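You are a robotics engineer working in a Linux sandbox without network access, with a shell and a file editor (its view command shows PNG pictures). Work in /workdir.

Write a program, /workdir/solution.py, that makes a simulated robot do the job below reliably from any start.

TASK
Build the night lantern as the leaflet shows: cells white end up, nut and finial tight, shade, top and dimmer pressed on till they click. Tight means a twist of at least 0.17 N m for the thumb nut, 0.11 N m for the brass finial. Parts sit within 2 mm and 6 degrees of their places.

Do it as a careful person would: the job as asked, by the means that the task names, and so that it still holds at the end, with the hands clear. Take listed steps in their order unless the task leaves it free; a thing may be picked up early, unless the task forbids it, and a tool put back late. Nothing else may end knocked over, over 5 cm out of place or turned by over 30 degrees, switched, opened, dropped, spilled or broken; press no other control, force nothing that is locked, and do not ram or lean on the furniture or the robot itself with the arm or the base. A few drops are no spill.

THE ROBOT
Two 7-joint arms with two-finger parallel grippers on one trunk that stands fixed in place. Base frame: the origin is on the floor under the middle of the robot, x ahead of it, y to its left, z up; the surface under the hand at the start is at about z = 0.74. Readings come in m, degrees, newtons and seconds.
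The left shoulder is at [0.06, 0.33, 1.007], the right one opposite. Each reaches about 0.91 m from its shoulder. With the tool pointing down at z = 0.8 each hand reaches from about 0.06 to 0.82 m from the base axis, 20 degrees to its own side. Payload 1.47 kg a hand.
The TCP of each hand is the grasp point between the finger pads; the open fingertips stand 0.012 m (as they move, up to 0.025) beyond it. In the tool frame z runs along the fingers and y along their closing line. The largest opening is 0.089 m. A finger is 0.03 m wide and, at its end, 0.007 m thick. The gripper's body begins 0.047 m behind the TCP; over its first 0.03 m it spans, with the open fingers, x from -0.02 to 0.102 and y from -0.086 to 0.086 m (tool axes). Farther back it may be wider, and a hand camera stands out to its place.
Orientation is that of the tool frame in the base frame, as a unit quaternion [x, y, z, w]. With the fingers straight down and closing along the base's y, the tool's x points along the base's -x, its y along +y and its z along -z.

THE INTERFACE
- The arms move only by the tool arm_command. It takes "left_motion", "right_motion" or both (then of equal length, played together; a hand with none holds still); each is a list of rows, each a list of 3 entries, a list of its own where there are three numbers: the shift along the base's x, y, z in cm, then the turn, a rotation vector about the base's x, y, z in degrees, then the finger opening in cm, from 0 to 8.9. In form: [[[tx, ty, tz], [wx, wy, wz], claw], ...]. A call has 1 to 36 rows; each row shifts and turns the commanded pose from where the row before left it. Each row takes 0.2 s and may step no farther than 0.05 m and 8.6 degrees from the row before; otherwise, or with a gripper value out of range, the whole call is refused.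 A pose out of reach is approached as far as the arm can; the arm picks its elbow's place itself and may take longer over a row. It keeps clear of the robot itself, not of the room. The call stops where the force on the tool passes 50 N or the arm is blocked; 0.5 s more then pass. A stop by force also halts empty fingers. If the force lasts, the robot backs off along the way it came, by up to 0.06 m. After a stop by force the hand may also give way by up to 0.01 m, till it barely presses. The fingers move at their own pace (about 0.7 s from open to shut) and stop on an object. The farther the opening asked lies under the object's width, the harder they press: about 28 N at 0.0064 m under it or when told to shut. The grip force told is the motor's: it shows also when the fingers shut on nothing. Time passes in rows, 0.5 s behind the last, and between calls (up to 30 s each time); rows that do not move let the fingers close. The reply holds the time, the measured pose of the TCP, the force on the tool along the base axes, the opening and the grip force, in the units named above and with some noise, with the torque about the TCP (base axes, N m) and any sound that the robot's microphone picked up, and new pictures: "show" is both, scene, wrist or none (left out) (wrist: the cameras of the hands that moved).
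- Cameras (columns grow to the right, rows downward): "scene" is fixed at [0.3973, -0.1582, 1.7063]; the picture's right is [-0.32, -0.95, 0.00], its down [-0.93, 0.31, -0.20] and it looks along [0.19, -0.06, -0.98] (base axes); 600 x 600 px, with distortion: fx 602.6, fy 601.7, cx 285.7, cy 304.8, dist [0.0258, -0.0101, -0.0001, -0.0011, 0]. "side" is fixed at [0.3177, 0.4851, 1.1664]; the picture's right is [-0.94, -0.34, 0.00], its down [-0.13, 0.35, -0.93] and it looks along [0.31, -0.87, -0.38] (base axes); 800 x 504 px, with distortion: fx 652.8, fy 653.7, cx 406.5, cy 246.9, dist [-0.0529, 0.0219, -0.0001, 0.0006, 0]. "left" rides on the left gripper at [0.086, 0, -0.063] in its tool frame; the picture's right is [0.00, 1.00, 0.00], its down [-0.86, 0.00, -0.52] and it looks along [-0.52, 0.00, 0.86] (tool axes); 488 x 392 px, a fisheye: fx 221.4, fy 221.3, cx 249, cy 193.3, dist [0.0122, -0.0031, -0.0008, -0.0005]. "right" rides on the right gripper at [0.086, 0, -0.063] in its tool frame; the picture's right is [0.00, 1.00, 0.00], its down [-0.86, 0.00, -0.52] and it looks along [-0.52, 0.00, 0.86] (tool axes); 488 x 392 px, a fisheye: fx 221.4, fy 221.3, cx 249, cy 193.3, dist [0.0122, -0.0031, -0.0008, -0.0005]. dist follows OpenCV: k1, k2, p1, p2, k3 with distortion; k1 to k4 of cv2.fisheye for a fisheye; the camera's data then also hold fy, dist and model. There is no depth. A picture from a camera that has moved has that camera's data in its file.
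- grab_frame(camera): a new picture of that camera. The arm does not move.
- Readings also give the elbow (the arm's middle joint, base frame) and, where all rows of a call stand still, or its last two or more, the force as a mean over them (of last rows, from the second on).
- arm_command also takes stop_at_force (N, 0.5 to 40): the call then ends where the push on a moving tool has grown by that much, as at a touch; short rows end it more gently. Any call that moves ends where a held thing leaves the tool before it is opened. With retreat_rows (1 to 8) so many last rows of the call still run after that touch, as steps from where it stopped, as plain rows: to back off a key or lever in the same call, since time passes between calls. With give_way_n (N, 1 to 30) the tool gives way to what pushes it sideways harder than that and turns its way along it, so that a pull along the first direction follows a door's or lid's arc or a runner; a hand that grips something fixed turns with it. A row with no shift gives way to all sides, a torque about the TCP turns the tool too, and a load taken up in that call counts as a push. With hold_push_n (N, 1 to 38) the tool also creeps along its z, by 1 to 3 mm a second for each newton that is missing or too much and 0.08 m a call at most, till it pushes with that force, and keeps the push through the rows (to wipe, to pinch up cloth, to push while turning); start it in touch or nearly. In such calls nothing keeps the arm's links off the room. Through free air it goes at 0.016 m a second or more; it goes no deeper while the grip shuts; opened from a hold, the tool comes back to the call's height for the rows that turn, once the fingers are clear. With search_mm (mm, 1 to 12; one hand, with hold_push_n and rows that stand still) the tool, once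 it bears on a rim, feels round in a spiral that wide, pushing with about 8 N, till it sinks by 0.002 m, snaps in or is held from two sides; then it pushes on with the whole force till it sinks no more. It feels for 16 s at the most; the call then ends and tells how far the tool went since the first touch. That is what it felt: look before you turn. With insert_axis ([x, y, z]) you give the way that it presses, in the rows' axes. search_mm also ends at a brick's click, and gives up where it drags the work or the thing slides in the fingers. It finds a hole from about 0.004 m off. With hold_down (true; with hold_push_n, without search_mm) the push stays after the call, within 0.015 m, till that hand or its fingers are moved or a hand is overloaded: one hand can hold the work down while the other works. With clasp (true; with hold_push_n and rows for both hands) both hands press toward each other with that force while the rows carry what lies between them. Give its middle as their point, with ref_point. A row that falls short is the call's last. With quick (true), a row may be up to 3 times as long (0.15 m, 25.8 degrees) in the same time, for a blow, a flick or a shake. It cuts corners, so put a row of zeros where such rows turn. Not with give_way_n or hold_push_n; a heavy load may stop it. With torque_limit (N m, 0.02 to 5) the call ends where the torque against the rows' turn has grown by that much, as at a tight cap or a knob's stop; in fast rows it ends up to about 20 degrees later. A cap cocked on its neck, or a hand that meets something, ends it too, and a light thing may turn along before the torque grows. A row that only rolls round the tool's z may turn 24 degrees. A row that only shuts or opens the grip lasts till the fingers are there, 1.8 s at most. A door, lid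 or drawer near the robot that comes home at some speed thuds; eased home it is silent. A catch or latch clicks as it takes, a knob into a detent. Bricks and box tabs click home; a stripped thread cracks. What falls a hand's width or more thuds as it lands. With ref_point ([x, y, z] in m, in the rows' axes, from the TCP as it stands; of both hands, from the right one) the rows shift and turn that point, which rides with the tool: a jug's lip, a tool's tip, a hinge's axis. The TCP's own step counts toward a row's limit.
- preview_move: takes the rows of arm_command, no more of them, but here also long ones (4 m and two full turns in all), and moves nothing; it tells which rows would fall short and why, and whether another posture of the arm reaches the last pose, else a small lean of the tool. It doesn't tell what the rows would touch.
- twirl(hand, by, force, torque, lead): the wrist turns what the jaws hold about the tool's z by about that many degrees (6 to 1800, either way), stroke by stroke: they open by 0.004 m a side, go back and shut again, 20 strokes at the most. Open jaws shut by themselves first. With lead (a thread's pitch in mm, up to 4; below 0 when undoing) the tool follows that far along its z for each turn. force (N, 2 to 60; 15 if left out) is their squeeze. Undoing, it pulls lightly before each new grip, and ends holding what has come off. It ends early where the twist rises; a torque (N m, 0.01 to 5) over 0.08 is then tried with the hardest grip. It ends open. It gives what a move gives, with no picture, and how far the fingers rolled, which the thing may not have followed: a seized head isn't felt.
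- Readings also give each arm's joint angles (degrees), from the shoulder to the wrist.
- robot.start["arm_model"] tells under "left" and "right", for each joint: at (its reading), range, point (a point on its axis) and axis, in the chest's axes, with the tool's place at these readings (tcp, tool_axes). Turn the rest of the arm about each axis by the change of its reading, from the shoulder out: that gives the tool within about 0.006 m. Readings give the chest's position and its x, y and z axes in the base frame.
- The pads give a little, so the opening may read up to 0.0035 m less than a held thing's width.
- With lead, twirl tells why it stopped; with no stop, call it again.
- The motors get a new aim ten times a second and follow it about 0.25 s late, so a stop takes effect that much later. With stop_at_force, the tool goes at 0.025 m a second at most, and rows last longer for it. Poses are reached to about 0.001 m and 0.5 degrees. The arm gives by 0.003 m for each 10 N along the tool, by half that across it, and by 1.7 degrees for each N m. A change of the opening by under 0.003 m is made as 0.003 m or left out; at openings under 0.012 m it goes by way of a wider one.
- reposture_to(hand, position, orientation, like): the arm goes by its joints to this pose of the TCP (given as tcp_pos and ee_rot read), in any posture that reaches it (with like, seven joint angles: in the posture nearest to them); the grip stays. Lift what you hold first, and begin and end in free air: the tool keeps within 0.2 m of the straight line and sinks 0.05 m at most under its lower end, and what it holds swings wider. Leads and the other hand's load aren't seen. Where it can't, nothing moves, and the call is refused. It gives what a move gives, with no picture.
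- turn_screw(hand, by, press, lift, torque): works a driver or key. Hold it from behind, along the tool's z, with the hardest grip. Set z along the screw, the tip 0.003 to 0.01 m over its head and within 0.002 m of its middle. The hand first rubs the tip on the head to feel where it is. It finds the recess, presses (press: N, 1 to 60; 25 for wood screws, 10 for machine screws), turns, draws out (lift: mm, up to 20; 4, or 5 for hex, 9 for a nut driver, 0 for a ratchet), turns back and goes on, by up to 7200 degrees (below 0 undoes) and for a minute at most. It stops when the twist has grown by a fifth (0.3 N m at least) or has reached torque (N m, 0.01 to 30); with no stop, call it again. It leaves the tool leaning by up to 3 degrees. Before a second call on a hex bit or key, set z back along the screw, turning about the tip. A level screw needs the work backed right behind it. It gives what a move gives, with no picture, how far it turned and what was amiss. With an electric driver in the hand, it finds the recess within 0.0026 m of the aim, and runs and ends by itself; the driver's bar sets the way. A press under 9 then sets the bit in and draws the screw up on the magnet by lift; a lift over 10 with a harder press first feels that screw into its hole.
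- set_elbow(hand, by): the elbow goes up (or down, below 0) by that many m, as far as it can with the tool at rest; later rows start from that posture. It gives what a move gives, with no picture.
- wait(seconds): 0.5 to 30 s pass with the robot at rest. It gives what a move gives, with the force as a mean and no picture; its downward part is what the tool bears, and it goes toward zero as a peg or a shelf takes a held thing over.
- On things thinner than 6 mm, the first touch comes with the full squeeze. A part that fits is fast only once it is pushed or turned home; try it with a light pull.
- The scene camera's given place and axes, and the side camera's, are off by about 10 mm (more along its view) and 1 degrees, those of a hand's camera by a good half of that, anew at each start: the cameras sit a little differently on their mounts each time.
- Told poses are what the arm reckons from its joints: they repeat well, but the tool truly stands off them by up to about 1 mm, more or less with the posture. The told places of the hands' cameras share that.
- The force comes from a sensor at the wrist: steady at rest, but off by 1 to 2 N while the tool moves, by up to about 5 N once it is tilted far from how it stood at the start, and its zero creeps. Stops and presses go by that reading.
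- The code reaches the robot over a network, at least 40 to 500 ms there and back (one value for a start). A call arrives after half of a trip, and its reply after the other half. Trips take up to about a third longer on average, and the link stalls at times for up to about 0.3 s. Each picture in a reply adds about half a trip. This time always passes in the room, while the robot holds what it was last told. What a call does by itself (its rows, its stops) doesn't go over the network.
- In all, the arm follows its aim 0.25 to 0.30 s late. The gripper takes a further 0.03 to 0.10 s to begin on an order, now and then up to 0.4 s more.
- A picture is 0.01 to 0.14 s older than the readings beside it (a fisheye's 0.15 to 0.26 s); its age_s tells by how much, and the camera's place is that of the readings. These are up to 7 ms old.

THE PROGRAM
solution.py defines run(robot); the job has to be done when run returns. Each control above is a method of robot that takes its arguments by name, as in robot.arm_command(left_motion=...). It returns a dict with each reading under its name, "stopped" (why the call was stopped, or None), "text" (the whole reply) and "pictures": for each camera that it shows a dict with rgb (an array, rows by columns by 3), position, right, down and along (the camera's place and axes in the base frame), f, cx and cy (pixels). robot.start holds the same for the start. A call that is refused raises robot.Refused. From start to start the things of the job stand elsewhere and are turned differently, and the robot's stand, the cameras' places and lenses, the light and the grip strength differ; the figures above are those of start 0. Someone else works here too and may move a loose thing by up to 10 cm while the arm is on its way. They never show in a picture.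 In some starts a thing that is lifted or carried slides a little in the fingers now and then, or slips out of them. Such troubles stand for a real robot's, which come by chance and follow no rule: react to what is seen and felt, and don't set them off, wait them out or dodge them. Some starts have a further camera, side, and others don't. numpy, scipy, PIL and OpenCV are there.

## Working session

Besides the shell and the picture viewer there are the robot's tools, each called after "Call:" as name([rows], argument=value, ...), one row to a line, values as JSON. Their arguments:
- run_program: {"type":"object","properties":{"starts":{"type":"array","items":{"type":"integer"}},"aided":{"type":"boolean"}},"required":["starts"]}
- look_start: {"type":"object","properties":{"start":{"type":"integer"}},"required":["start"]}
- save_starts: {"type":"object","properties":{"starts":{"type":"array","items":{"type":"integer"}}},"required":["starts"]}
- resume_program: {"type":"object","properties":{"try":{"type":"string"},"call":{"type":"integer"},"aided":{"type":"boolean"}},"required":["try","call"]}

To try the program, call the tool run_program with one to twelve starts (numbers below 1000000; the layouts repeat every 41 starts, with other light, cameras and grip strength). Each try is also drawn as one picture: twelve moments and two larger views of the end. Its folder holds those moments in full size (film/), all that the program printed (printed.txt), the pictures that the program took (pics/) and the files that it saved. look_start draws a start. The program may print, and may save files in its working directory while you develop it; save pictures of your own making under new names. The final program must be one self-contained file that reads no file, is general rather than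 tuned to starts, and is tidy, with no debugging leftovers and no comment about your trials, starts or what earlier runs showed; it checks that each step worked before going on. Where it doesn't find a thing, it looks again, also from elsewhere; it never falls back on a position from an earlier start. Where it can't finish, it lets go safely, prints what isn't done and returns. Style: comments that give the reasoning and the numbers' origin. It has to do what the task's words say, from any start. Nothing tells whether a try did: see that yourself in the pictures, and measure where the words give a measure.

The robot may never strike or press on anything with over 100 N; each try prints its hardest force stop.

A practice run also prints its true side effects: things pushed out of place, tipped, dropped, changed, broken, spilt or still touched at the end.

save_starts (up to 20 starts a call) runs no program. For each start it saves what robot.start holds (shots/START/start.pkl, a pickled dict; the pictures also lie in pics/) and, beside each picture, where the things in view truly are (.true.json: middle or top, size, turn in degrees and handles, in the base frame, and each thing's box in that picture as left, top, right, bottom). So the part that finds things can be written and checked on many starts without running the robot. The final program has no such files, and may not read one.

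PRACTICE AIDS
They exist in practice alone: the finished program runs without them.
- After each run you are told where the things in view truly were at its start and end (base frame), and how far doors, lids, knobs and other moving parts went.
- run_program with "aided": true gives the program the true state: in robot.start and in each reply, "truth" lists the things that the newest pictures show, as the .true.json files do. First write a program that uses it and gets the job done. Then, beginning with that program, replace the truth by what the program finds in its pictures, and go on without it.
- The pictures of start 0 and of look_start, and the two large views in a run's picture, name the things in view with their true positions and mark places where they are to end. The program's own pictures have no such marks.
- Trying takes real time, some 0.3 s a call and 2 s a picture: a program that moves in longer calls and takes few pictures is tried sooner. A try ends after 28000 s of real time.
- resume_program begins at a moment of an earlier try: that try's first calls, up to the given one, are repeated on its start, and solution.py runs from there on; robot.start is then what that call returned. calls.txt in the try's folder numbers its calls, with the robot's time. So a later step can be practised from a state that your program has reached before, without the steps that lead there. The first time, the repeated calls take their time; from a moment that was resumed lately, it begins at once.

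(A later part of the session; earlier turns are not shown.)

```bash
cd /workdir; cat src/h_arm.py src/i_motion.py
```

```text
OPEN = 0.089


def tool_axes(side, lean=0.0):
    """The tool pointing down with its camera at the bearing `side`; a lean raises the camera."""
    c, s = np.cos(np.radians(lean)), np.sin(np.radians(lean))
    x, z = heading(side) * c + UP * s, heading(side) * s - UP * c
    return np.c_[x, np.cross(z, x), z]


def box_skin(low, high, spacing):
    """Points on the faces of a box."""
    lines = [np.linspace(a, b, 2 + int((b - a) / spacing)) for a, b in zip(low, high)]
    points = np.stack(np.meshgrid(*lines), -1).reshape(-1, 3)
    return points[(np.isclose(points, low) | np.isclose(points, high)).any(1)]


_skins = {}


def hand_skin(opening):
    """Points all over the gripper, in the tool frame."""
    key = round(opening / MM)
    if key not in _skins:
        wide = max(0.055, opening / 2 + 0.042)  # the links: 86 mm as told when open
        body = [((-0.020, -wide, -0.085), (0.020, wide, -0.047)),
                ((-0.060, -0.052, -0.150), (0.040, 0.052, -0.085)),  # housing
                ((0.066, -0.018, -0.082), (0.102, 0.018, -0.047)),  # camera
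                ((0.020, -0.008, -0.120), (0.080, 0.008, -0.070))]  # its bracket
        _skins[key] = np.vstack([box_skin(*b, 5 * MM) for b in finger_boxes(opening)] + [box_skin(*b, 9 * MM) for b in body])
    return _skins[key]


class Kinematics:
    """An arm's joints, from the model that the robot tells."""

    def __init__(self, start, hand):
        model, chest = start["arm_model"][hand], np.array(start["chest position"])
        self.inward = 1 if hand == "right" else -1  # along y; the arms mirror each other
        self.at = np.array(model["at"])
        self.range = np.array(model["range"])
        self.points, self.axes = np.array(model["point"]) + chest, unit(np.array(model["axis"]))
        self.tcp, self.tool = np.array(model["tcp"]) + chest, np.array(model["tool_axes"]).T
        self.shoulder = self.points[0]

    def forward(self, joints):
        """The joints' points and axes, and the tool's position and axes."""
        rotation, shift = np.eye(3), np.zeros(3)
        points, axes = np.empty((7, 3)), np.empty((7, 3))
        for i, change in enumerate(np.radians(joints - self.at)):
            points[i], axes[i] = rotation @ self.points[i] + shift, rotation @ self.axes[i]
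            step = turn(axes[i] * change)
            rotation, shift = step @ rotation, step @ (shift - points[i]) + points[i]
        return points, axes, rotation @ self.tcp + shift, rotation @ self.tool

    def swivel(self, points):
        """Degrees that the elbow leans inward, about the line from shoulder to wrist."""
        line, elbow = unit(points[4] - points[0]), points[3] - points[0]
        up = unit(UP - line * line[2])
        return self.inward * np.degrees(np.arctan2(elbow @ np.cross(up, line), elbow @ up))

    def step(self, joints, position, rotation):
        """Jacobian and pose error at these joints."""
        points, axes, tcp, tool = self.forward(joints)
        jacobian = np.vstack([np.cross(axes, tcp - points).T, axes.T])
        return jacobian, np.r_[position - tcp, cv2.Rodrigues(rotation @ tool.T)[0].ravel()], points, axes

    def solve(self, position, rotation, swivel):
        """Joints for a pose with the elbow at `swivel`, or None."""
        if np.linalg.norm(position - 0.25 * rotation[:, 2] - self.shoulder) > 0.73:
            return None  # the wrist, 0.25 m behind the TCP, is beyond the stretched arm's 0.73 m
        toward = self.inward * bearing(position - self.points[0])
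        # A typical posture for a tool that points down, turned toward the place.
        joints = np.array([toward - 2.2 * swivel, -45, 2.2 * swivel, 90, swivel, 70, 0.0])
        if abs(swivel) < 60:
            joints[[0, 2]] = toward - np.sign(swivel) * 110, np.sign(swivel) * 110
        if rotation[2, 2] > -0.2:  # for a level tool the wrist is turned over, or it would hang 0.11 m under it
            joints[4:6] = 180, 55
        _, axes, _, tool = self.forward(joints)
        joints[6] = np.degrees(np.arctan2(np.cross(tool[:, 0], rotation[:, 0]) @ axes[6], tool[:, 0] @ rotation[:, 0]))
        for _ in range(25):
            jacobian, error, points, axes = self.step(joints, position, rotation)
            now = self.swivel(points)
            error = np.r_[error, np.radians(swivel - now)]
            if np.abs(error).max() < 1e-4:
                break
            row = np.zeros(7)
            for i in range(4):  # only the first four joints move elbow and wrist
                moved = points.copy()
                moved[i + 1:] += np.cross(axes[i], points[i + 1:] - points[i]) * 1e-4
                row[i] = np.radians(self.swivel(moved) - now) / 1e-4
            jacobian = np.vstack([jacobian, row])
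            change = np.linalg.solve(jacobian.T @ jacobian + 1e-5 * np.eye(7), jacobian.T @ error)
            joints = joints + np.degrees(change) * min(1, 0.5 / np.abs(change).max())
        else:
            return None
        # The shoulder gives the same elbow in two ways. Changing over takes a wide swing, so each arm keeps to one.
        if joints[1] > 0 if self.inward > 0 else abs(wrap(joints[2])) > 90:
            joints = joints * [1, -1, 1, 1, 1, 1, 1] + [180, 0, 180, 0, 0, 0, 0]
        return wrap(joints) if self.within(wrap(joints)) else None

    def within(self, joints, margin=10):
        # The elbow is straight at 21 degrees, and within 12 of that it hardly moves the hand;
        # folded beyond 162 the robot refuses the pose.
        return bool((joints > self.range[:, 0] + margin).all() and (joints < self.range[:, 1] - margin).all()
                    and 33 < joints[3] < 162)

    def follow(self, joints, position, rotation, count=8):
        """The postures along a straight move: the arm takes the least turn of its joints."""
        _, _, start, tool = self.forward(joints)
        swing, path = rotvec_of(rotation @ tool.T), []
        for s in np.linspace(0, 1, count + 1)[1:]:
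            for _ in range(3):
                jacobian, error, _, _ = self.step(joints, start + s * (position - start), turn(s * swing) @ tool)
                joints = joints + np.degrees(jacobian.T @ np.linalg.solve(jacobian @ jacobian.T + 1e-4 * np.eye(6), error))
            path.append(joints)
        return path

    def balls(self, joints):
        """Centres and radii of balls that cover the links, as pictures of the arm show them.

        The elbow's housing ends 0.135 m outward of its joint, the wrist's 0.125 m."""
        points, axes, tcp, tool = self.forward(joints)
        shoulder, elbow, wrist = points[0], points[3], points[4]
        out4, out6 = -self.inward * axes[3], -self.inward * axes[5]
        along = axes[4] * np.sign(axes[4] @ (wrist - elbow))
        flange = tcp - tool[:, 2] * 0.17
        chains = [(0.060, [shoulder, points[2]]),
                  (0.050, [elbow - 0.04 * out4, elbow + 0.09 * out4, wrist - 0.22 * along, wrist - 0.15 * along]),
                  (0.036, [wrist - 0.15 * along, wrist - 0.08 * along + 0.085 * out6, wrist + 0.09 * out6]),
                  (0.046, [wrist + 0.075 * out6, wrist - 0.01 * out6, tcp - tool[:, 2] * 0.255, flange])]
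        centres = [np.vstack([np.linspace(a, b, 4) for a, b in zip(c, c[1:])]) for _, c in chains]
        return np.vstack(centres), np.concatenate([np.full(len(c), r) for c, (r, _) in zip(centres, chains)])



class Trouble(Exception):
    """A step did not go as planned."""


class NoWay(Trouble):
    """The arm has no way to a pose; it has touched nothing."""


class Astray(Trouble):
    """A part is not where it was last seen or held."""


class Dropped(Astray):
    """A part has slipped out of the fingers."""


# Elbow leans to try: the right one inward, off the wall, and the left one outward, off the right arm.
SWIVELS = {"right": (50, 62, 38, 74, 26, 10), "left": (-15, -5, -26, -40)}
CARRY_MARGIN = 0.018  # room kept all round on the way from place to place


class Arm:
    """One arm: its readings, its moves, and the check that they touch nothing."""

    def __init__(self, robot, hand, room):
        self.robot, self.hand, self.room = robot, hand, room
        self.model = Kinematics(robot.start, hand)
        self.mount = np.zeros(6)
        self.other = None
        self.load = None  # what the fingers hold, as a thing in the tool frame
        self.load_width = 0.0
        self.asked = OPEN
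        self.retries = 0  # a step that is tried again is tried in another way
        self.read(robot.start)
        # The arm follows its aim in steps of 1 mm and half a degree. Moves are reckoned from
        # the aim, not from the reading, or these errors would add up.
        self.aim, self.aim_axes = self.position, self.axes

    def read(self, reply):
        def value(name):
            return np.array(reply[f"{self.hand}_{name}"], float)
        self.position, self.axes = value("tcp_pos"), Rotation.from_quat(value("ee_rot")).as_matrix()
        self.joints, self.force = value("joint angles"), value("contact_force")
        self.opening, self.twist = float(value("gripper_width")), float(value("moment")[2])

    def call(self, control, **arguments):
        try:
            reply = getattr(self.robot, control)(**arguments)
        except self.robot.Refused as refusal:
            raise NoWay(f"the {self.hand} arm refused a move: {refusal}")
        self.read(reply)
        heard = reply.get("heard") or ""
        self.room.clicks += heard.count("snap") - heard.count("pop")
        if self.load is not None and self.opening < self.load_width - 6 * MM:
            name, self.load = self.load.name, None
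            self.aim, self.aim_axes = self.position, self.axes
            raise Dropped(f"the {name} slipped out of the fingers")
        return reply

    @property
    def side(self):
        return bearing(self.axes[:, 0])

    def carried(self):
        """The load where it is in the room."""
        return Thing(self.load.name, self.position + self.axes @ self.load.position, self.axes @ self.load.rotation, self.load.shape)

    def take_as_load(self, thing):
        self.load = Thing(thing.name, (thing.position - self.position) @ self.axes, self.axes.T @ thing.rotation, thing.shape)
        self.load_width = self.opening

    def sides(self):
        """Bearings for the camera, those that need the least turn of the wrist first."""
        return sorted(range(0, 360, 15), key=lambda side: self.wrist_turn(side + 100 * self.retries))

    def wrist_turn(self, side):
        return abs((side - 147) % 360 - (self.side - 147) % 360)  # the wrist's stop lies near 147 degrees

    # Straight moves

    def rows(self, shift=np.zeros(3), swing=np.zeros(3), step=0.04, still=0, **options):
        """Shift (m) and turn (rad) in equal rows, then stand for `still` rows."""
        count = int(np.ceil(max(np.linalg.norm(shift) / step, np.linalg.norm(swing) / 0.14)))
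        rows = [[(shift * 100 / count).tolist(), np.degrees(swing / count).tolist(), self.asked * 100] for _ in range(count)]
        rows += [[[0, 0, 0], [0, 0, 0], self.asked * 100]] * max(still, 0 if rows else 1)
        for first in range(0, len(rows), 36):
            reply = self.call("arm_command", **{f"{self.hand}_motion": rows[first:first + 36]}, **options)
            if reply["stopped"]:
                break
        if not reply["stopped"] and not options.keys() & {"hold_push_n", "give_way_n"}:
            self.aim, self.aim_axes = self.aim + shift, turn(swing) @ self.aim_axes
            if np.linalg.norm(self.aim - self.position) > 2.5 * MM:  # a push before had left the true aim elsewhere
                self.aim = self.position
        elif "stop_at_force" in options and not swing.any():  # the aim stays on the line
            self.aim = self.aim + unit(shift) * (unit(shift) @ (self.position - self.aim))
        else:
            self.aim, self.aim_axes = self.position, self.axes
        return reply

    def move(self, position, axes=None, **options):
        swing = np.zeros(3) if axes is None else rotvec_of(axes @ self.aim_axes.T)
        return self.rows(position - self.aim, swing * (np.linalg.norm(swing) > 1e-6), **options)

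    def go(self, position, axes=None, **options):
        """A straight move through free air."""
        stopped = self.move(position, axes, **options)["stopped"]
        if stopped:
            raise Trouble(f"the {self.hand} arm was stopped: {stopped}")

    def roll(self, degrees, step=22.5, **options):
        """Turn about the tool's own z, clockwise as seen from behind; returns the reply and the turn made."""
        count, before = int(np.ceil(abs(degrees) / step)), self.axes
        row = [[0, 0, 0], (self.aim_axes[:, 2] * degrees / count).tolist(), self.asked * 100]
        reply = self.call("arm_command", **{f"{self.hand}_motion": [row] * count}, **options)
        self.aim, self.aim_axes = self.position, self.axes
        return reply, degrees / 2 + wrap(bearing(before.T @ self.axes[:, 0]) - degrees / 2)

    def grip(self, opening, **options):
        self.asked = float(np.clip(opening, 0, OPEN))
        return self.rows(**options)

    def spread(self, opening):
        """Open the empty fingers in the air, a step away from the wall if they need the room."""
        lack = self.room.wall + 0.01 - (hand_skin(opening) @ self.axes[1]).min() - self.position[1]
        if lack > 0:
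            self.go(self.aim + [0, lack + 2 * MM, 0])
        if opening != self.asked:
            self.grip(opening)

    def look(self):
        """A picture from the hand at rest; the still row outlasts the camera's delay."""
        return self.view_in(self.rows(show="wrist"))

    def view_in(self, reply):
        return View(reply["pictures"][self.hand], self.mount, (self.position, self.axes, self.opening))

    # Room to move

    def skin(self, opening):
        """Points on the hand and its load, and in their middle, so that no post is left to stand up inside them."""
        points = [hand_skin(opening), [0, 0, tip_reach(opening)]]
        return np.vstack(points if self.load is None else points + [self.load.position, self.load.placed(self.load.shape.skin)])

    def lack(self, skin):
        """How much higher these points have to be for travel."""
        return CARRY_MARGIN - min(self.room.headroom(skin, CARRY_MARGIN), skin[:, 2].min() - TABLE_Z - self.room.tallest)

    def above(self, position, axes, opening):
        """The lowest place straight above a pose from which the hand can travel."""
        return position + UP * max(0, self.lack(self.skin(opening) @ axes.T + position) + 2 * MM)

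    def spare(self, joints, opening, margin, without=()):
        """How much more than the margin the arm at these joints has to spare (m)."""
        _, _, position, axes = self.model.forward(joints)
        skin = self.skin(opening) @ axes.T + position
        centres, radii = self.model.balls(joints)
        links = max(margin, 0.02)  # the links' forms are known less well than the hand's
        gaps = [-self.lack(skin) if margin >= CARRY_MARGIN else self.room.headroom(skin, margin, without),
                self.room.headroom(centres - UP * radii[:, None], 0.05, without) - links,
                skin[:, 1].min() - self.room.wall - margin,
                (centres[:, 1] - radii).min() - self.room.wall - links]
        other = self.other
        others, sizes = other.model.balls(other.joints)
        others, sizes = np.vstack([others, other.position - other.axes[:, 2] * 0.06]), np.r_[sizes, 0.11]
        mine, radii = np.vstack([centres, position - axes[:, 2] * 0.06]), np.r_[radii, 0.11]
        apart = np.linalg.norm(mine[:, None] - others, axis=-1) - sizes - radii[:, None] - links
        if apart[-1, -1] < 0:  # the balls round the two hands meet; the hands need not
            apart[-1, -1] = KDTree(other.skin(other.opening)).query((skin - other.position) @ other.axes)[0].min() - 0.7 * margin
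        return min(*gaps, apart.min())

    def postures(self, position, axes):
        for swivel in SWIVELS[self.hand]:
            joints = self.model.solve(position, axes, swivel)
            if joints is not None:
                yield joints

    def posture(self, position, axes, margin=CARRY_MARGIN):
        """Joints for a pose with room to spare, or None."""
        return next((q for q in self.postures(position, axes) if self.spare(q, self.asked, margin) >= 0), None)

    def way_down(self, poses, opening, without=(), lift=0.0):
        """The first of the (position, axes) poses that the hand can sink to from above with the most room.

        Returns its number in the list, the place above it (by `lift` at least) and the joints there."""
        hand = [hand_skin(opening) @ axes.T + position for position, axes in poses]
        postures = {}
        for margin in (0.012, 0.008, 0.004):
            for i, (position, axes) in enumerate(poses):
                if self.room.headroom(hand[i], margin, without) < 0 or hand[i][:, 1].min() < self.room.wall + margin:
                    continue
                top = self.above(position + UP * lift, axes, opening)
                if i not in postures:
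                    postures[i] = [(q, self.model.follow(q, position, axes, count=4)[-1]) for q in self.postures(top, axes)]
                for high, low in postures[i]:
                    if self.model.within(low) and min(self.spare(q, opening, margin, without) for q in (high, low)) >= 0:
                        return i, top, high
        raise NoWay("the hand has no room to get down there")

    def roll_room(self, way, opening, without):
        """How far the hand can roll from here in one way (1 or -1), in degrees."""
        joints, degrees = self.joints, 0.0
        while degrees < 315:
            joints = self.model.follow(joints, self.position, self.axes @ about_z(way * (degrees + 22.5)), count=2)[-1]
            if not self.model.within(joints) or self.spare(joints, opening, 0.008, without) < 0:
                break
            degrees += 22.5
        return degrees

    def rise(self):
        """Straight up to the height for travel."""
        for _ in range(2):  # the first move after a push falls short
            top = self.above(self.aim, self.aim_axes, max(self.asked, self.opening))
            if top[2] > self.aim[2] + 2.5 * MM:
                self.go(top)

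    def route(self, goal):
        """Postures through which the arm gets to the goal by turning its joints evenly."""
        def spare(joints):
            return self.spare(joints, max(self.asked, self.opening), CARRY_MARGIN)

        def free(a, b):
            count = 2 + int(np.abs(b - a).max() / 3)
            least = min(0, spare(a), spare(b)) - 1 * MM  # a tight end may be left the way it lies
            way = np.linspace(a, b, count + 1)
            places = np.array([self.model.forward(q)[2] for q in way[::3]] + [self.model.forward(b)[2]])
            chord = np.linspace(places[0], places[-1], 20)
            # The robot refuses a way that swings 0.2 m wide or sinks 0.05 m under its lower end.
            if KDTree(chord).query(places)[0].max() > 0.19 or places[:, 2].min() < chord[:, 2].min() - 0.045:
                return False
            return all(spare(q) >= least for q in way[1:-1])

        if free(self.joints, goal):
            return [goal]
        ends = [self.model.forward(q)[2:] for q in (self.joints, goal)]
        random = np.random.default_rng(self.retries)
        from_here, to_goal = [], []
        for attempt in range(150):
            # Ways by one or two places in between, at first close to the direct one.
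            position, axes = ends[attempt % 2]
            spread = min(0.2, 0.03 + 0.003 * attempt)
            position = position + random.uniform(0, 0.6) * (ends[1 - attempt % 2][0] - position)
            position = position + random.uniform([-1, -0.4, 0], [0.4, 1, 1]) * [1, self.model.inward, 1] * spread
            via = self.posture(position, about_z(random.uniform(-600, 600) * spread) @ axes)
            if via is None:
                continue
            first, last = free(self.joints, via), free(via, goal)
            if first and last:
                return [via, goal]
            for a, b in [(via, q) for q in to_goal[-4:] if first] + [(q, via) for q in from_here[-4:] if last]:
                if free(a, b):
                    return [a, b, goal]
            from_here += [via] * first
            to_goal += [via] * last
        raise NoWay(f"no free way for the {self.hand} arm")

    def travel(self, position, axes, joints=None):
        """Go to a pose by the joints: rows would let the elbow drift toward the wall."""
        joints = self.posture(position, axes) if joints is None else joints
        if joints is None:
            raise NoWay(f"the {self.hand} hand has no room at {position.round(3)}")
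        route = self.route(joints)
        poses = [self.model.forward(q)[2:] for q in route[:-1]] + [(position, axes)]
        for q, (place, tool) in zip(route, poses):
            reply = self.call("reposture_to", hand=self.hand, position=place.tolist(),
                              orientation=Rotation.from_matrix(tool).as_quat().tolist(), like=q.tolist())
            self.aim, self.aim_axes = (self.position, self.axes) if reply["stopped"] else (place, tool)
            if reply["stopped"]:
                raise Trouble(f"the {self.hand} arm was stopped: {reply['stopped']}")
```

```bash
cd /workdir; cat src/j_survey.py src/k_handle.py
```

```text
CAMERA = np.array([0.086, 0.0, -0.063])  # the hand camera in the tool frame, as told
PLAIN_FOOT = Shape(SHAPES["foot"].solids[0])  # without pin and sockets, while its turn is unknown
SEEN = 0.15  # edge contrast of a part that is there: a good fit gives 0.25 to 0.55, bare mat about 0


class Scout:
    """Takes the right hand's camera round the table and keeps the room's map up to date."""

    def __init__(self, arm, first_views):
        self.arm, self.room = arm, arm.room
        self.first_views = first_views
        self.lantern = []  # the foot and what has been put on it
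        self.search = None  # the last tour's colour maps
        self.measured = None  # where the foot stood when its turn was last measured
        self.fallen = set()  # the names of parts that have slipped out of the fingers
        self.guess = UP  # which way a lost part is taken to point where the pictures leave it open
        self.misses = 0  # hunts in a row that have found nothing
        self.room.chart(first_views, doubt=0.015)

    @property
    def foot(self):
        return self.lantern[0]

    @property
    def loose(self):
        return [t for t in self.room.things if t not in self.lantern]

    @property
    def occluders(self):
        return self.room.things + ([self.arm.carried()] if self.arm.load else [])

    def view_from(self, eye, sides, lean=0.0):
        """A picture from `eye` or, where the arm has no room there, from higher up and nearer to the middle."""
        arm = self.arm
        for retreat in np.arange(0, 0.2, 0.015):
            for side in sides:
                axes = tool_axes(side, lean)
                position = eye + retreat * (unit((self.room.middle - eye) * [1, 1, 0]) + UP * 0.6) - axes @ CAMERA
                top = arm.above(position, axes, max(arm.asked, arm.opening))
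                joints = arm.posture(top, axes) if top[2] - position[2] < self.room.tallest else None
                if joints is not None:
                    try:
                        arm.travel(top, axes, joints)
                        return arm.look()
                    except NoWay:
                        continue
        raise NoWay(f"the camera cannot get near {eye.round(2)}")

    def overhead(self, point, side):
        """A picture from straight above: there an error in height does not shift what is seen."""
        return self.view_from(point + UP * 0.115, side + np.array([0, 45, -45, 90, -90, 180]))

    def tour(self, spread):
        """Pictures from all round the kit, looking inward: each spot shows in three or more."""
        middle, views = self.room.middle, []
        self.arm.spread(OPEN)  # shut fingers would hide the middle of each picture
        for side in sorted((180, 225, 270, 315, 0, 45, 90, 118), key=lambda s: (s - 147) % 360, reverse=0 < self.arm.side < 147):
            way = heading(side) / np.abs(heading(side)).max() ** 0.5
            try:
                views.append(self.view_from(middle + way * [0.15, 0.21, 0] * spread + UP * 0.25, [side], lean=15))
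            except NoWay:
                continue
            if not self.lantern:  # the first map grows as the hand goes
                self.room.chart(self.first_views + views, doubt=0.015)
        return views

    def survey(self, names, spread=1.0):
        """Find the lantern and the named loose parts."""
        room, views, first = self.room, self.tour(spread), self.measured is None
        search = Search(room, views)
        marks = [thing for name in ("foot", "barrel", "filter") for thing, _ in search.peaks(name, 1)]
        if not marks or marks[0].name != "foot":
            raise Astray("the foot is not to be seen")
        foot = marks[0]
        foot.shape = PLAIN_FOOT
        if first:
            for slack in (0.02, 0.008, 0):  # the camera's told place is off by up to 15 mm
                calibrate(views, marks, slack)
        snap(foot, views, slides(8 * MM))
        refine(foot, views)
        self.lantern = self.lantern or [Thing("foot", foot.position)]
        self.shift_lantern(foot.position, self.foot.rotation)
        room.chart(views)
        self.search = Search(room, views)
        # From afar, a part that has fallen upside down would pass for a standing one.
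        parts = [p for p in self.search.parts(names, self.lantern) if p.name not in self.fallen
                 or any(t.name == p.name and t.tilt < 5 and np.linalg.norm(t.position - p.position) < 5 * MM for t in self.loose)]
        room.explain(self.lantern + parts)
        if room.foreign is None and len(parts) == len(names):
            room.foreign = room.heights(6 * MM, without=room.things + room.unsure) > 0
        if first or np.linalg.norm(foot.position - self.measured) > 3 * MM:
            self.measure_foot(views, fit_camera=first)

    def examine(self, name, spot, axis):
        """Look at a spot from three sides; returns the merit of the part's best fit there, and that fit.

        The hand stays back from the spot, on the robot's side, or its shadow would fall on it."""
        away = bearing(spot - self.arm.model.shoulder)
        self.arm.spread(OPEN)
        views = [self.view_from(spot - heading(side) * 0.09 + UP * 0.17, side + np.array([0, 25, -25]), lean=25)
                 for side in sorted(away + np.array([-100, 0, 100]), key=self.arm.wrist_turn)]
        others, size = self.room.things, Thing(name, spot).bound
        leaning = perches(name, spot + UP * size, spot - [0.025, 0.025, 0], spot + [0.025, 0.025, 2 * size], views, others)
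        merit, part = best_fit(rests(name, spot, views, others), leaning, views, others, axis)
        note("examine", name, part.middle / MM, part.tilt, bearing(part.axis), merit)
        return merit, part

    def hunt(self, name, spots, axis):
        """Find a part that the tour did not show standing, or that was let go with its axis at a slant."""
        fits = []
        for spot in spots:
            try:
                fits.append(self.examine(name, spot, axis))
            except NoWay:
                continue
            if fits[-1][0] > 0.2:  # the part scores 0.16 to 0.4, other things up to 0.11
                break
        merit, part = max(fits, key=lambda fit: fit[0], default=(0, None))
        if merit < max(0.09, 0.14 - 0.02 * self.misses):
            self.misses += 1
            raise Astray(f"the {name} is not to be seen")
        self.misses = 0
        self.room.explain(self.room.things + [part])
        return part

    def shift_lantern(self, position, rotation):
        """Take the foot to be at this pose, with all that is on it."""
        was = self.foot.copy()
        for part in self.lantern:
            part.position = position + rotation @ was.local(part.position)
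            part.rotation = rotation @ was.rotation.T @ part.rotation

    def measure_foot(self, views=(), fit_camera=False):
        """Find how the foot is turned. Looks from three sides also pin down the camera's mount."""
        foot = Thing("foot", self.foot.position, shape=PLAIN_FOOT)
        above = foot.position + UP * max(t.position[2] + t.shape.height - TABLE_Z - 0.04 for t in self.lantern)
        close = [self.overhead(above, side) for side in sorted((210, 330, 90), key=self.arm.wrist_turn)]
        views, on_axis = list(views) + close, [t for t in self.lantern[1:] if t.name not in ("cell", "dimmer")]
        snap(foot, views, slides(3 * MM), self.lantern[1:])
        refine(foot, views, ON_TABLE, self.lantern[1:])
        contrasts = [outline.contrast(disc_of(3)).max() for outline in outlines_of(foot, close, self.lantern[1:])]
        note("foot seen", contrasts)
        if min(contrasts, default=0) < SEEN:
            raise Astray("the foot is not where it was")
        # The sockets tell the turn but for a third of a circle, and the pin tells which third.
        marks = [("pin", PIN * MM + UP * 0.016)] + [("socket", at * MM + UP * 0.0352) for at in SOCKETS]
        marks += [(t.name, self.foot.local(t.position)) for t in self.lantern[1:] if t not in on_axis]

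        def match(degrees):
            turned = (Thing(name, foot.position + about_z(degrees) @ at) for name, at in marks)
            return sum(outline.contrast(disc_of(1.5)).max() / (3 if mark.name in ("socket", "cell") else 1)
                       for mark in turned for outline in outlines_of(mark, close, on_axis))
        foot = Thing("foot", foot.position, about_z(max(range(0, 360, 2), key=match)))
        for _ in range(3 * fit_camera):
            calibrate(views, [foot] + self.loose)
        refine(foot, views, ON_TABLE_TURNING, self.lantern[1:])
        note("foot", foot.position / MM, bearing(foot.rotation[:, 0]))
        self.shift_lantern(foot.position, foot.rotation)
        self.measured = foot.position

    def sight(self, thing, side, point=None):
        """Measure a thing's place anew from above it; returns the picture."""
        point = np.r_[thing.middle[:2], thing.placed(thing.shape.skin)[:, 2].max()] if point is None else point
        for other_side in (side, side + 100):  # from one side the hand's shadow may drown it
            view, trial = self.overhead(point, other_side), thing.copy()
            others = [t for t in self.occluders if t is not thing]
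            snap(trial, [view], slides(5 * MM), others)
            contrast = refine(trial, [view], ON_TABLE_TURNING, others)
            note("sight", thing.name, (trial.position - thing.position)[:2] / MM, contrast)
            if contrast > SEEN:
                if thing is self.foot:
                    self.shift_lantern(trial.position, trial.rotation)
                thing.position, thing.rotation = trial.position, trial.rotation
                return view
        raise Astray(f"the {thing.name} is not where it was")

    def easy(self, places):
        """Where the upright hand can work turned any way, and the left one can hold the top (from the arms' models)."""
        right, left = (np.linalg.norm((places - arm.model.shoulder)[..., :2], axis=-1) for arm in (self.arm, self.arm.other))
        return (right > 0.32) & (right < 0.645) & (left < 0.88) & (places[..., 1] > self.room.wall + 0.135)

    def free_spots(self, radius, near, roomy=False):
        """Bare places in easy reach for a thing of this radius: the nearest ones with a finger's room round them.

        Roomy ones also let the hand lean any way: they lie off the lantern and in the middle of the arm's reach."""
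        room = self.room
        bare = cv2.distanceTransform(np.uint8(room.heights(0) == 0), cv2.DIST_L2, 5) * room.CELL - radius
        grid = room.grid()
        usable = self.easy(grid) & (bare > 0.01) & (grid[..., 0] > room.front + radius + 0.03)
        spots, costs = grid[usable], (np.linalg.norm(grid - near, axis=-1) + 10 * np.maximum(0, 0.03 - bare))[usable]
        if roomy:
            apart, reach = (np.linalg.norm((spots - place)[:, :2], axis=1) for place in (self.foot.position, self.arm.model.shoulder))
            costs += 3 * (np.maximum(0, 0.17 - apart) + np.maximum(0, np.abs(reach - 0.5) - 0.07))
        while len(spots):
            best = spots[np.argmin(costs)]
            yield best
            apart = np.linalg.norm(spots - best, axis=1) > 0.03
            spots, costs = spots[apart], costs[apart]

    def is_bare(self, spot, radius, side):
        """Look whether nothing has been put on a spot."""
        view = self.overhead(spot + UP * 0.04, side)
        points = spot + disc_of(radius / (2 * MM)) * 2 * MM @ np.eye(3)[:2]
        for shift in AROUND * 0.015:  # the load may have slid by that much
            points = points[view.shows(points + shift, self.occluders)]
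        coloured = (view.sample(view.tints, view.pixels(points)).max(1) > 0.6).sum() if len(points) else 0
        note("bare", len(points), coloured)
        return coloured < 15  # a cell's end covers 40 of these points


FINGER_ROOM = 0.012  # the fingers open this much wider than the part that they go round
RELEASE = 0.008  # and this much to let go of it


def pinch(thing, point, width, side, lean, offset=0.0):
    """The tool's pose that has a point of the thing 4 mm behind the fingertips and `offset` along the tool's x."""
    axes = tool_axes(side, lean)
    sine, cosine = np.abs(axes[2, [0, 2]])
    floor = max(TABLE_Z, thing.placed(thing.shape.skin)[:, 2].min())
    room = point[2] - floor - 0.002 - 0.004 * cosine  # the fingers stay 2 mm off what it rests on
    if lean:  # they take a low part near their low corner
        offset = -np.sign(lean) * np.clip(0.015 - room / sine, 0, 0.011)
    lift = max(0, (0.015 - abs(offset)) * sine - room)
    return point + UP * lift - axes @ [offset, 0, tip_reach(width) - 0.004], axes


def grasp(thing, side, lean=0.0, offset=0.0):
    """The tool's pose for holding a part where it is meant to be held."""
    fit = FITS[thing.name]
    return pinch(thing, thing.placed(UP * (fit.tips + 0.004)), fit.width, side, lean, offset)


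class Handler:
    """Picks parts up, watches them in the fingers and sets them down."""

    def __init__(self, arm, scout):
        self.arm, self.scout, self.room = arm, scout, arm.room

    def has_room(self, thing):
        """Whether the upright hand would fit round a standing part."""
        skin, poses = hand_skin(FITS[thing.name].width + FINGER_ROOM), (grasp(thing, side) for side in range(0, 360, 30))
        return any(self.room.headroom(skin @ axes.T + position, 0.012) >= 0 for position, axes in poses)

    def grips(self, thing, leans=(0,), offset=0.0):
        """The widths and poses with which a part can be taken where it is meant to be held."""
        for lean in leans:
            sides = self.arm.sides()
            if 5 < thing.tilt < 175:  # across its axis, and so that leaning the other way raises it
                sides = [bearing(thing.axis) + 180 * (lean > 0)]
            yield 2 * thing.shape.radius if thing.tilt > 5 else FITS[thing.name].width, [grasp(thing, side, lean, offset) for side in sides]

    @staticmethod
    def rough_grips(thing):
        """The same for taking it anyhow: by its sides or its ends, off its middle, a little askew."""
        for skew, quarter in product((0, 20, -20), (0, 2, 1, 3)):
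            side = bearing(thing.axis) + 90 * quarter + skew
            length, width, _ = np.ptp(thing.placed(thing.shape.skin) @ tool_axes(side), axis=0)
            if width + FINGER_ROOM < OPEN:  # 8 mm from its end, or with its middle 4 mm within the fingers' edge
                yield width, [pinch(thing, thing.middle + way * max(length / 2 - 0.008, 0 if lean else 0.011), width, side, lean)
                              for lean in (0, 20, -20, 35, -35, 50) for way in np.outer([0, 1, -1], heading(side))]

    def plan_grasp(self, thing, grips):
        """The first grip that the hand can get down to: opening, position, axes, the place above and the joints there."""
        for width, poses in grips:
            with suppress(NoWay):
                i, top, joints = self.arm.way_down(poses, width + FINGER_ROOM, [thing], self.room.tallest + CARRY_MARGIN + 2 * MM)
                return width + FINGER_ROOM, *poses[i], top, joints
        raise NoWay(f"the hand cannot get at the {thing.name}")

    def can_take(self, thing, grips):
        with suppress(NoWay):
            return bool(self.plan_grasp(thing, grips))
        return False

    def pick(self, thing, grips, **options):
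        arm = self.arm
        opening, _, axes, _, _ = self.plan_grasp(thing, grips(thing, **options))
        arm.spread(opening)
        self.scout.sight(thing, bearing(axes[:, 0]))
        opening, position, axes, top, joints = self.plan_grasp(thing, grips(thing, **options))
        arm.spread(opening)
        arm.travel(top, axes, joints)
        self.take(thing, position)
        arm.rise()

    def take(self, thing, position):
        """Sink to a position with the fingers round the thing, and close them."""
        arm = self.arm
        if arm.move(position, stop_at_force=4)["stopped"]:
            if arm.force[1] > 2:  # a push from the wall's side
                self.room.nearer += 4 * MM
            raise Astray(f"the fingers met something at the {thing.name}")
        self.close_on(thing)

    def close_on(self, thing):
        arm = self.arm
        arm.grip(0)
        note("grip", thing.name, round(arm.side), round(angle_between(arm.axes[:, 2], -UP) / 5) * 5, arm.opening / MM)
        self.room.things = [t for t in self.room.things if t is not thing]
        # The fingers have turned a fallen part square to them, and pushed it to their middle.
        if 5 < thing.tilt < 175:
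            thing.move(FREE[5] * np.radians(wrap(arm.side - bearing(thing.axis), 90)))
        across = np.ptp(thing.placed(thing.shape.skin) @ arm.axes[:, 1])
        if not min(across, FITS[thing.name].width) - 4 * MM < arm.opening < across + 2 * MM:  # the pads give by up to 3.5 mm
            self.scout.guess = -thing.axis
            raise Astray(f"the fingers did not close on the {thing.name}")
        thing.position = thing.position - arm.axes[:, 1] * ((thing.middle - arm.position) @ arm.axes[:, 1])
        self.scout.guess = UP
        arm.take_as_load(thing)

    def check_load(self):
        """Look whether the load is held as it should be, and take a slide along the fingers into its pose."""
        arm, view = self.arm, self.arm.look()
        slide, contrast = shift_along(arm.carried(), view, arm.axes[:, 2], self.room.things)
        if abs(slide) > 1.5 * MM:  # the fit's own scatter
            arm.load.position[2] += slide
        return contrast > 0.07  # the black dimmer gives 0.12 and more, a part that is held askew 0.03

    def let_go(self):
        """Open the fingers and return the part where it was held."""
        arm = self.arm
        if arm.force[2] > 2:  # or the hand would spring down
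            arm.rows(still=5, hold_push_n=1)
        thing, arm.load = arm.carried(), None
        arm.grip(arm.load_width + RELEASE)
        arm.aim, arm.aim_axes = arm.position, arm.axes
        self.room.things.append(thing)
        return thing

    def set_down(self, near, leans=None):
        """Put the load on a bare spot in easy reach, at a given lean or else as upright as the hand can lean."""
        arm, scout = self.arm, self.scout
        radius, axis = arm.load.bound if leans else arm.load.shape.radius, arm.load.axis
        upright = np.degrees(np.arctan2(axis[0], -axis[2]))  # the lean at which it would stand
        leans = leans or [lean for lean in np.linspace(upright, 0, 1 + int(abs(upright) / 8)) if -41 < lean < 66]
        spots = scout.free_spots(radius, near, roomy=arm.load.name in scout.fallen - {"foot"})
        spots = (spot for spot in spots if self.has_room(Thing(arm.load.name, spot)))
        for lean, spot in product(leans, islice(spots, 10)):
            try:
                (_, axes), _, _ = self.plan_set_down(spot, lean)
                if scout.is_bare(spot, radius + 0.01, bearing(axes[:, 0])):
                    seen = self.check_load()
                    (position, axes), top, joints = self.plan_set_down(spot, lean)
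                    arm.travel(top, axes, joints)
                    break
            except NoWay:
                continue
        else:
            raise NoWay(f"no place to set the {arm.load.name} down")
        if not arm.move(position + UP * 0.004, stop_at_force=3)["stopped"]:
            arm.move(position - UP * 0.016, step=1.5 * MM, stop_at_force=3)
        thing = self.let_go()
        fall = thing.position[2] - TABLE_Z
        note("set down", thing.name, lean, thing.tilt, fall / MM)
        settled = thing.name == "foot" or seen and thing.name not in scout.fallen and thing.tilt < 5 and fall < 5 * MM
        if settled:
            thing.position[2], thing.rotation = TABLE_Z, about_z(bearing(thing.rotation[:, 0]))
        if thing.name == "foot":
            scout.lantern = [thing]
        arm.rise()
        if thing.name == "foot":
            scout.measure_foot()
        if settled:
            return thing
        self.room.things.remove(thing)
        return scout.hunt(thing.name, [np.r_[thing.middle[:2], TABLE_Z]], thing.axis)

    def plan_set_down(self, spot, lean):
        """The pose in which the load, or a leaning finger first, is about to touch the table, and the way to it."""
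        arm, axes = self.arm, tool_axes(0, lean)
        lowest = (arm.skin(arm.load_width) @ axes[2]).min()
        if (arm.load.placed(arm.load.shape.skin) @ axes[2]).min() - lowest > 0.018:
            raise NoWay("it would fall too far")
        poses = []
        for side in arm.sides():
            axes = tool_axes(side, lean)
            poses.append((np.r_[(spot - axes @ arm.load.middle)[:2], TABLE_Z + MM - lowest], axes))
        i, top, joints = arm.way_down(poses, arm.load_width + RELEASE)
        return poses[i], top, joints

    def move(self, thing, leans):
        """Put a part on a better spot. One that is hemmed in is taken anyhow and put down as it lay."""
        if self.can_take(thing, self.grips(thing, leans)):
            self.pick(thing, self.grips, leans=leans)
            return self.set_down(thing.position)
        self.pick(thing, self.rough_grips)
        return self.set_down(thing.position, [np.degrees(np.arcsin(self.arm.axes[2, 0]))])

    def bring_closer(self, thing):
        """Move a part that the upright hand cannot take or work on, leaning the hand as little as will do."""
        return self.move(thing, (0, 15, -15, 25, -25, 35, -35, 50))

    def stand_up(self, thing):
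        """Take a fallen part with the hand leaning one way, and put it down leaning the other."""
        return self.move(thing, (-35, 60, -25, 50, -15, 35, 0, 15))
```

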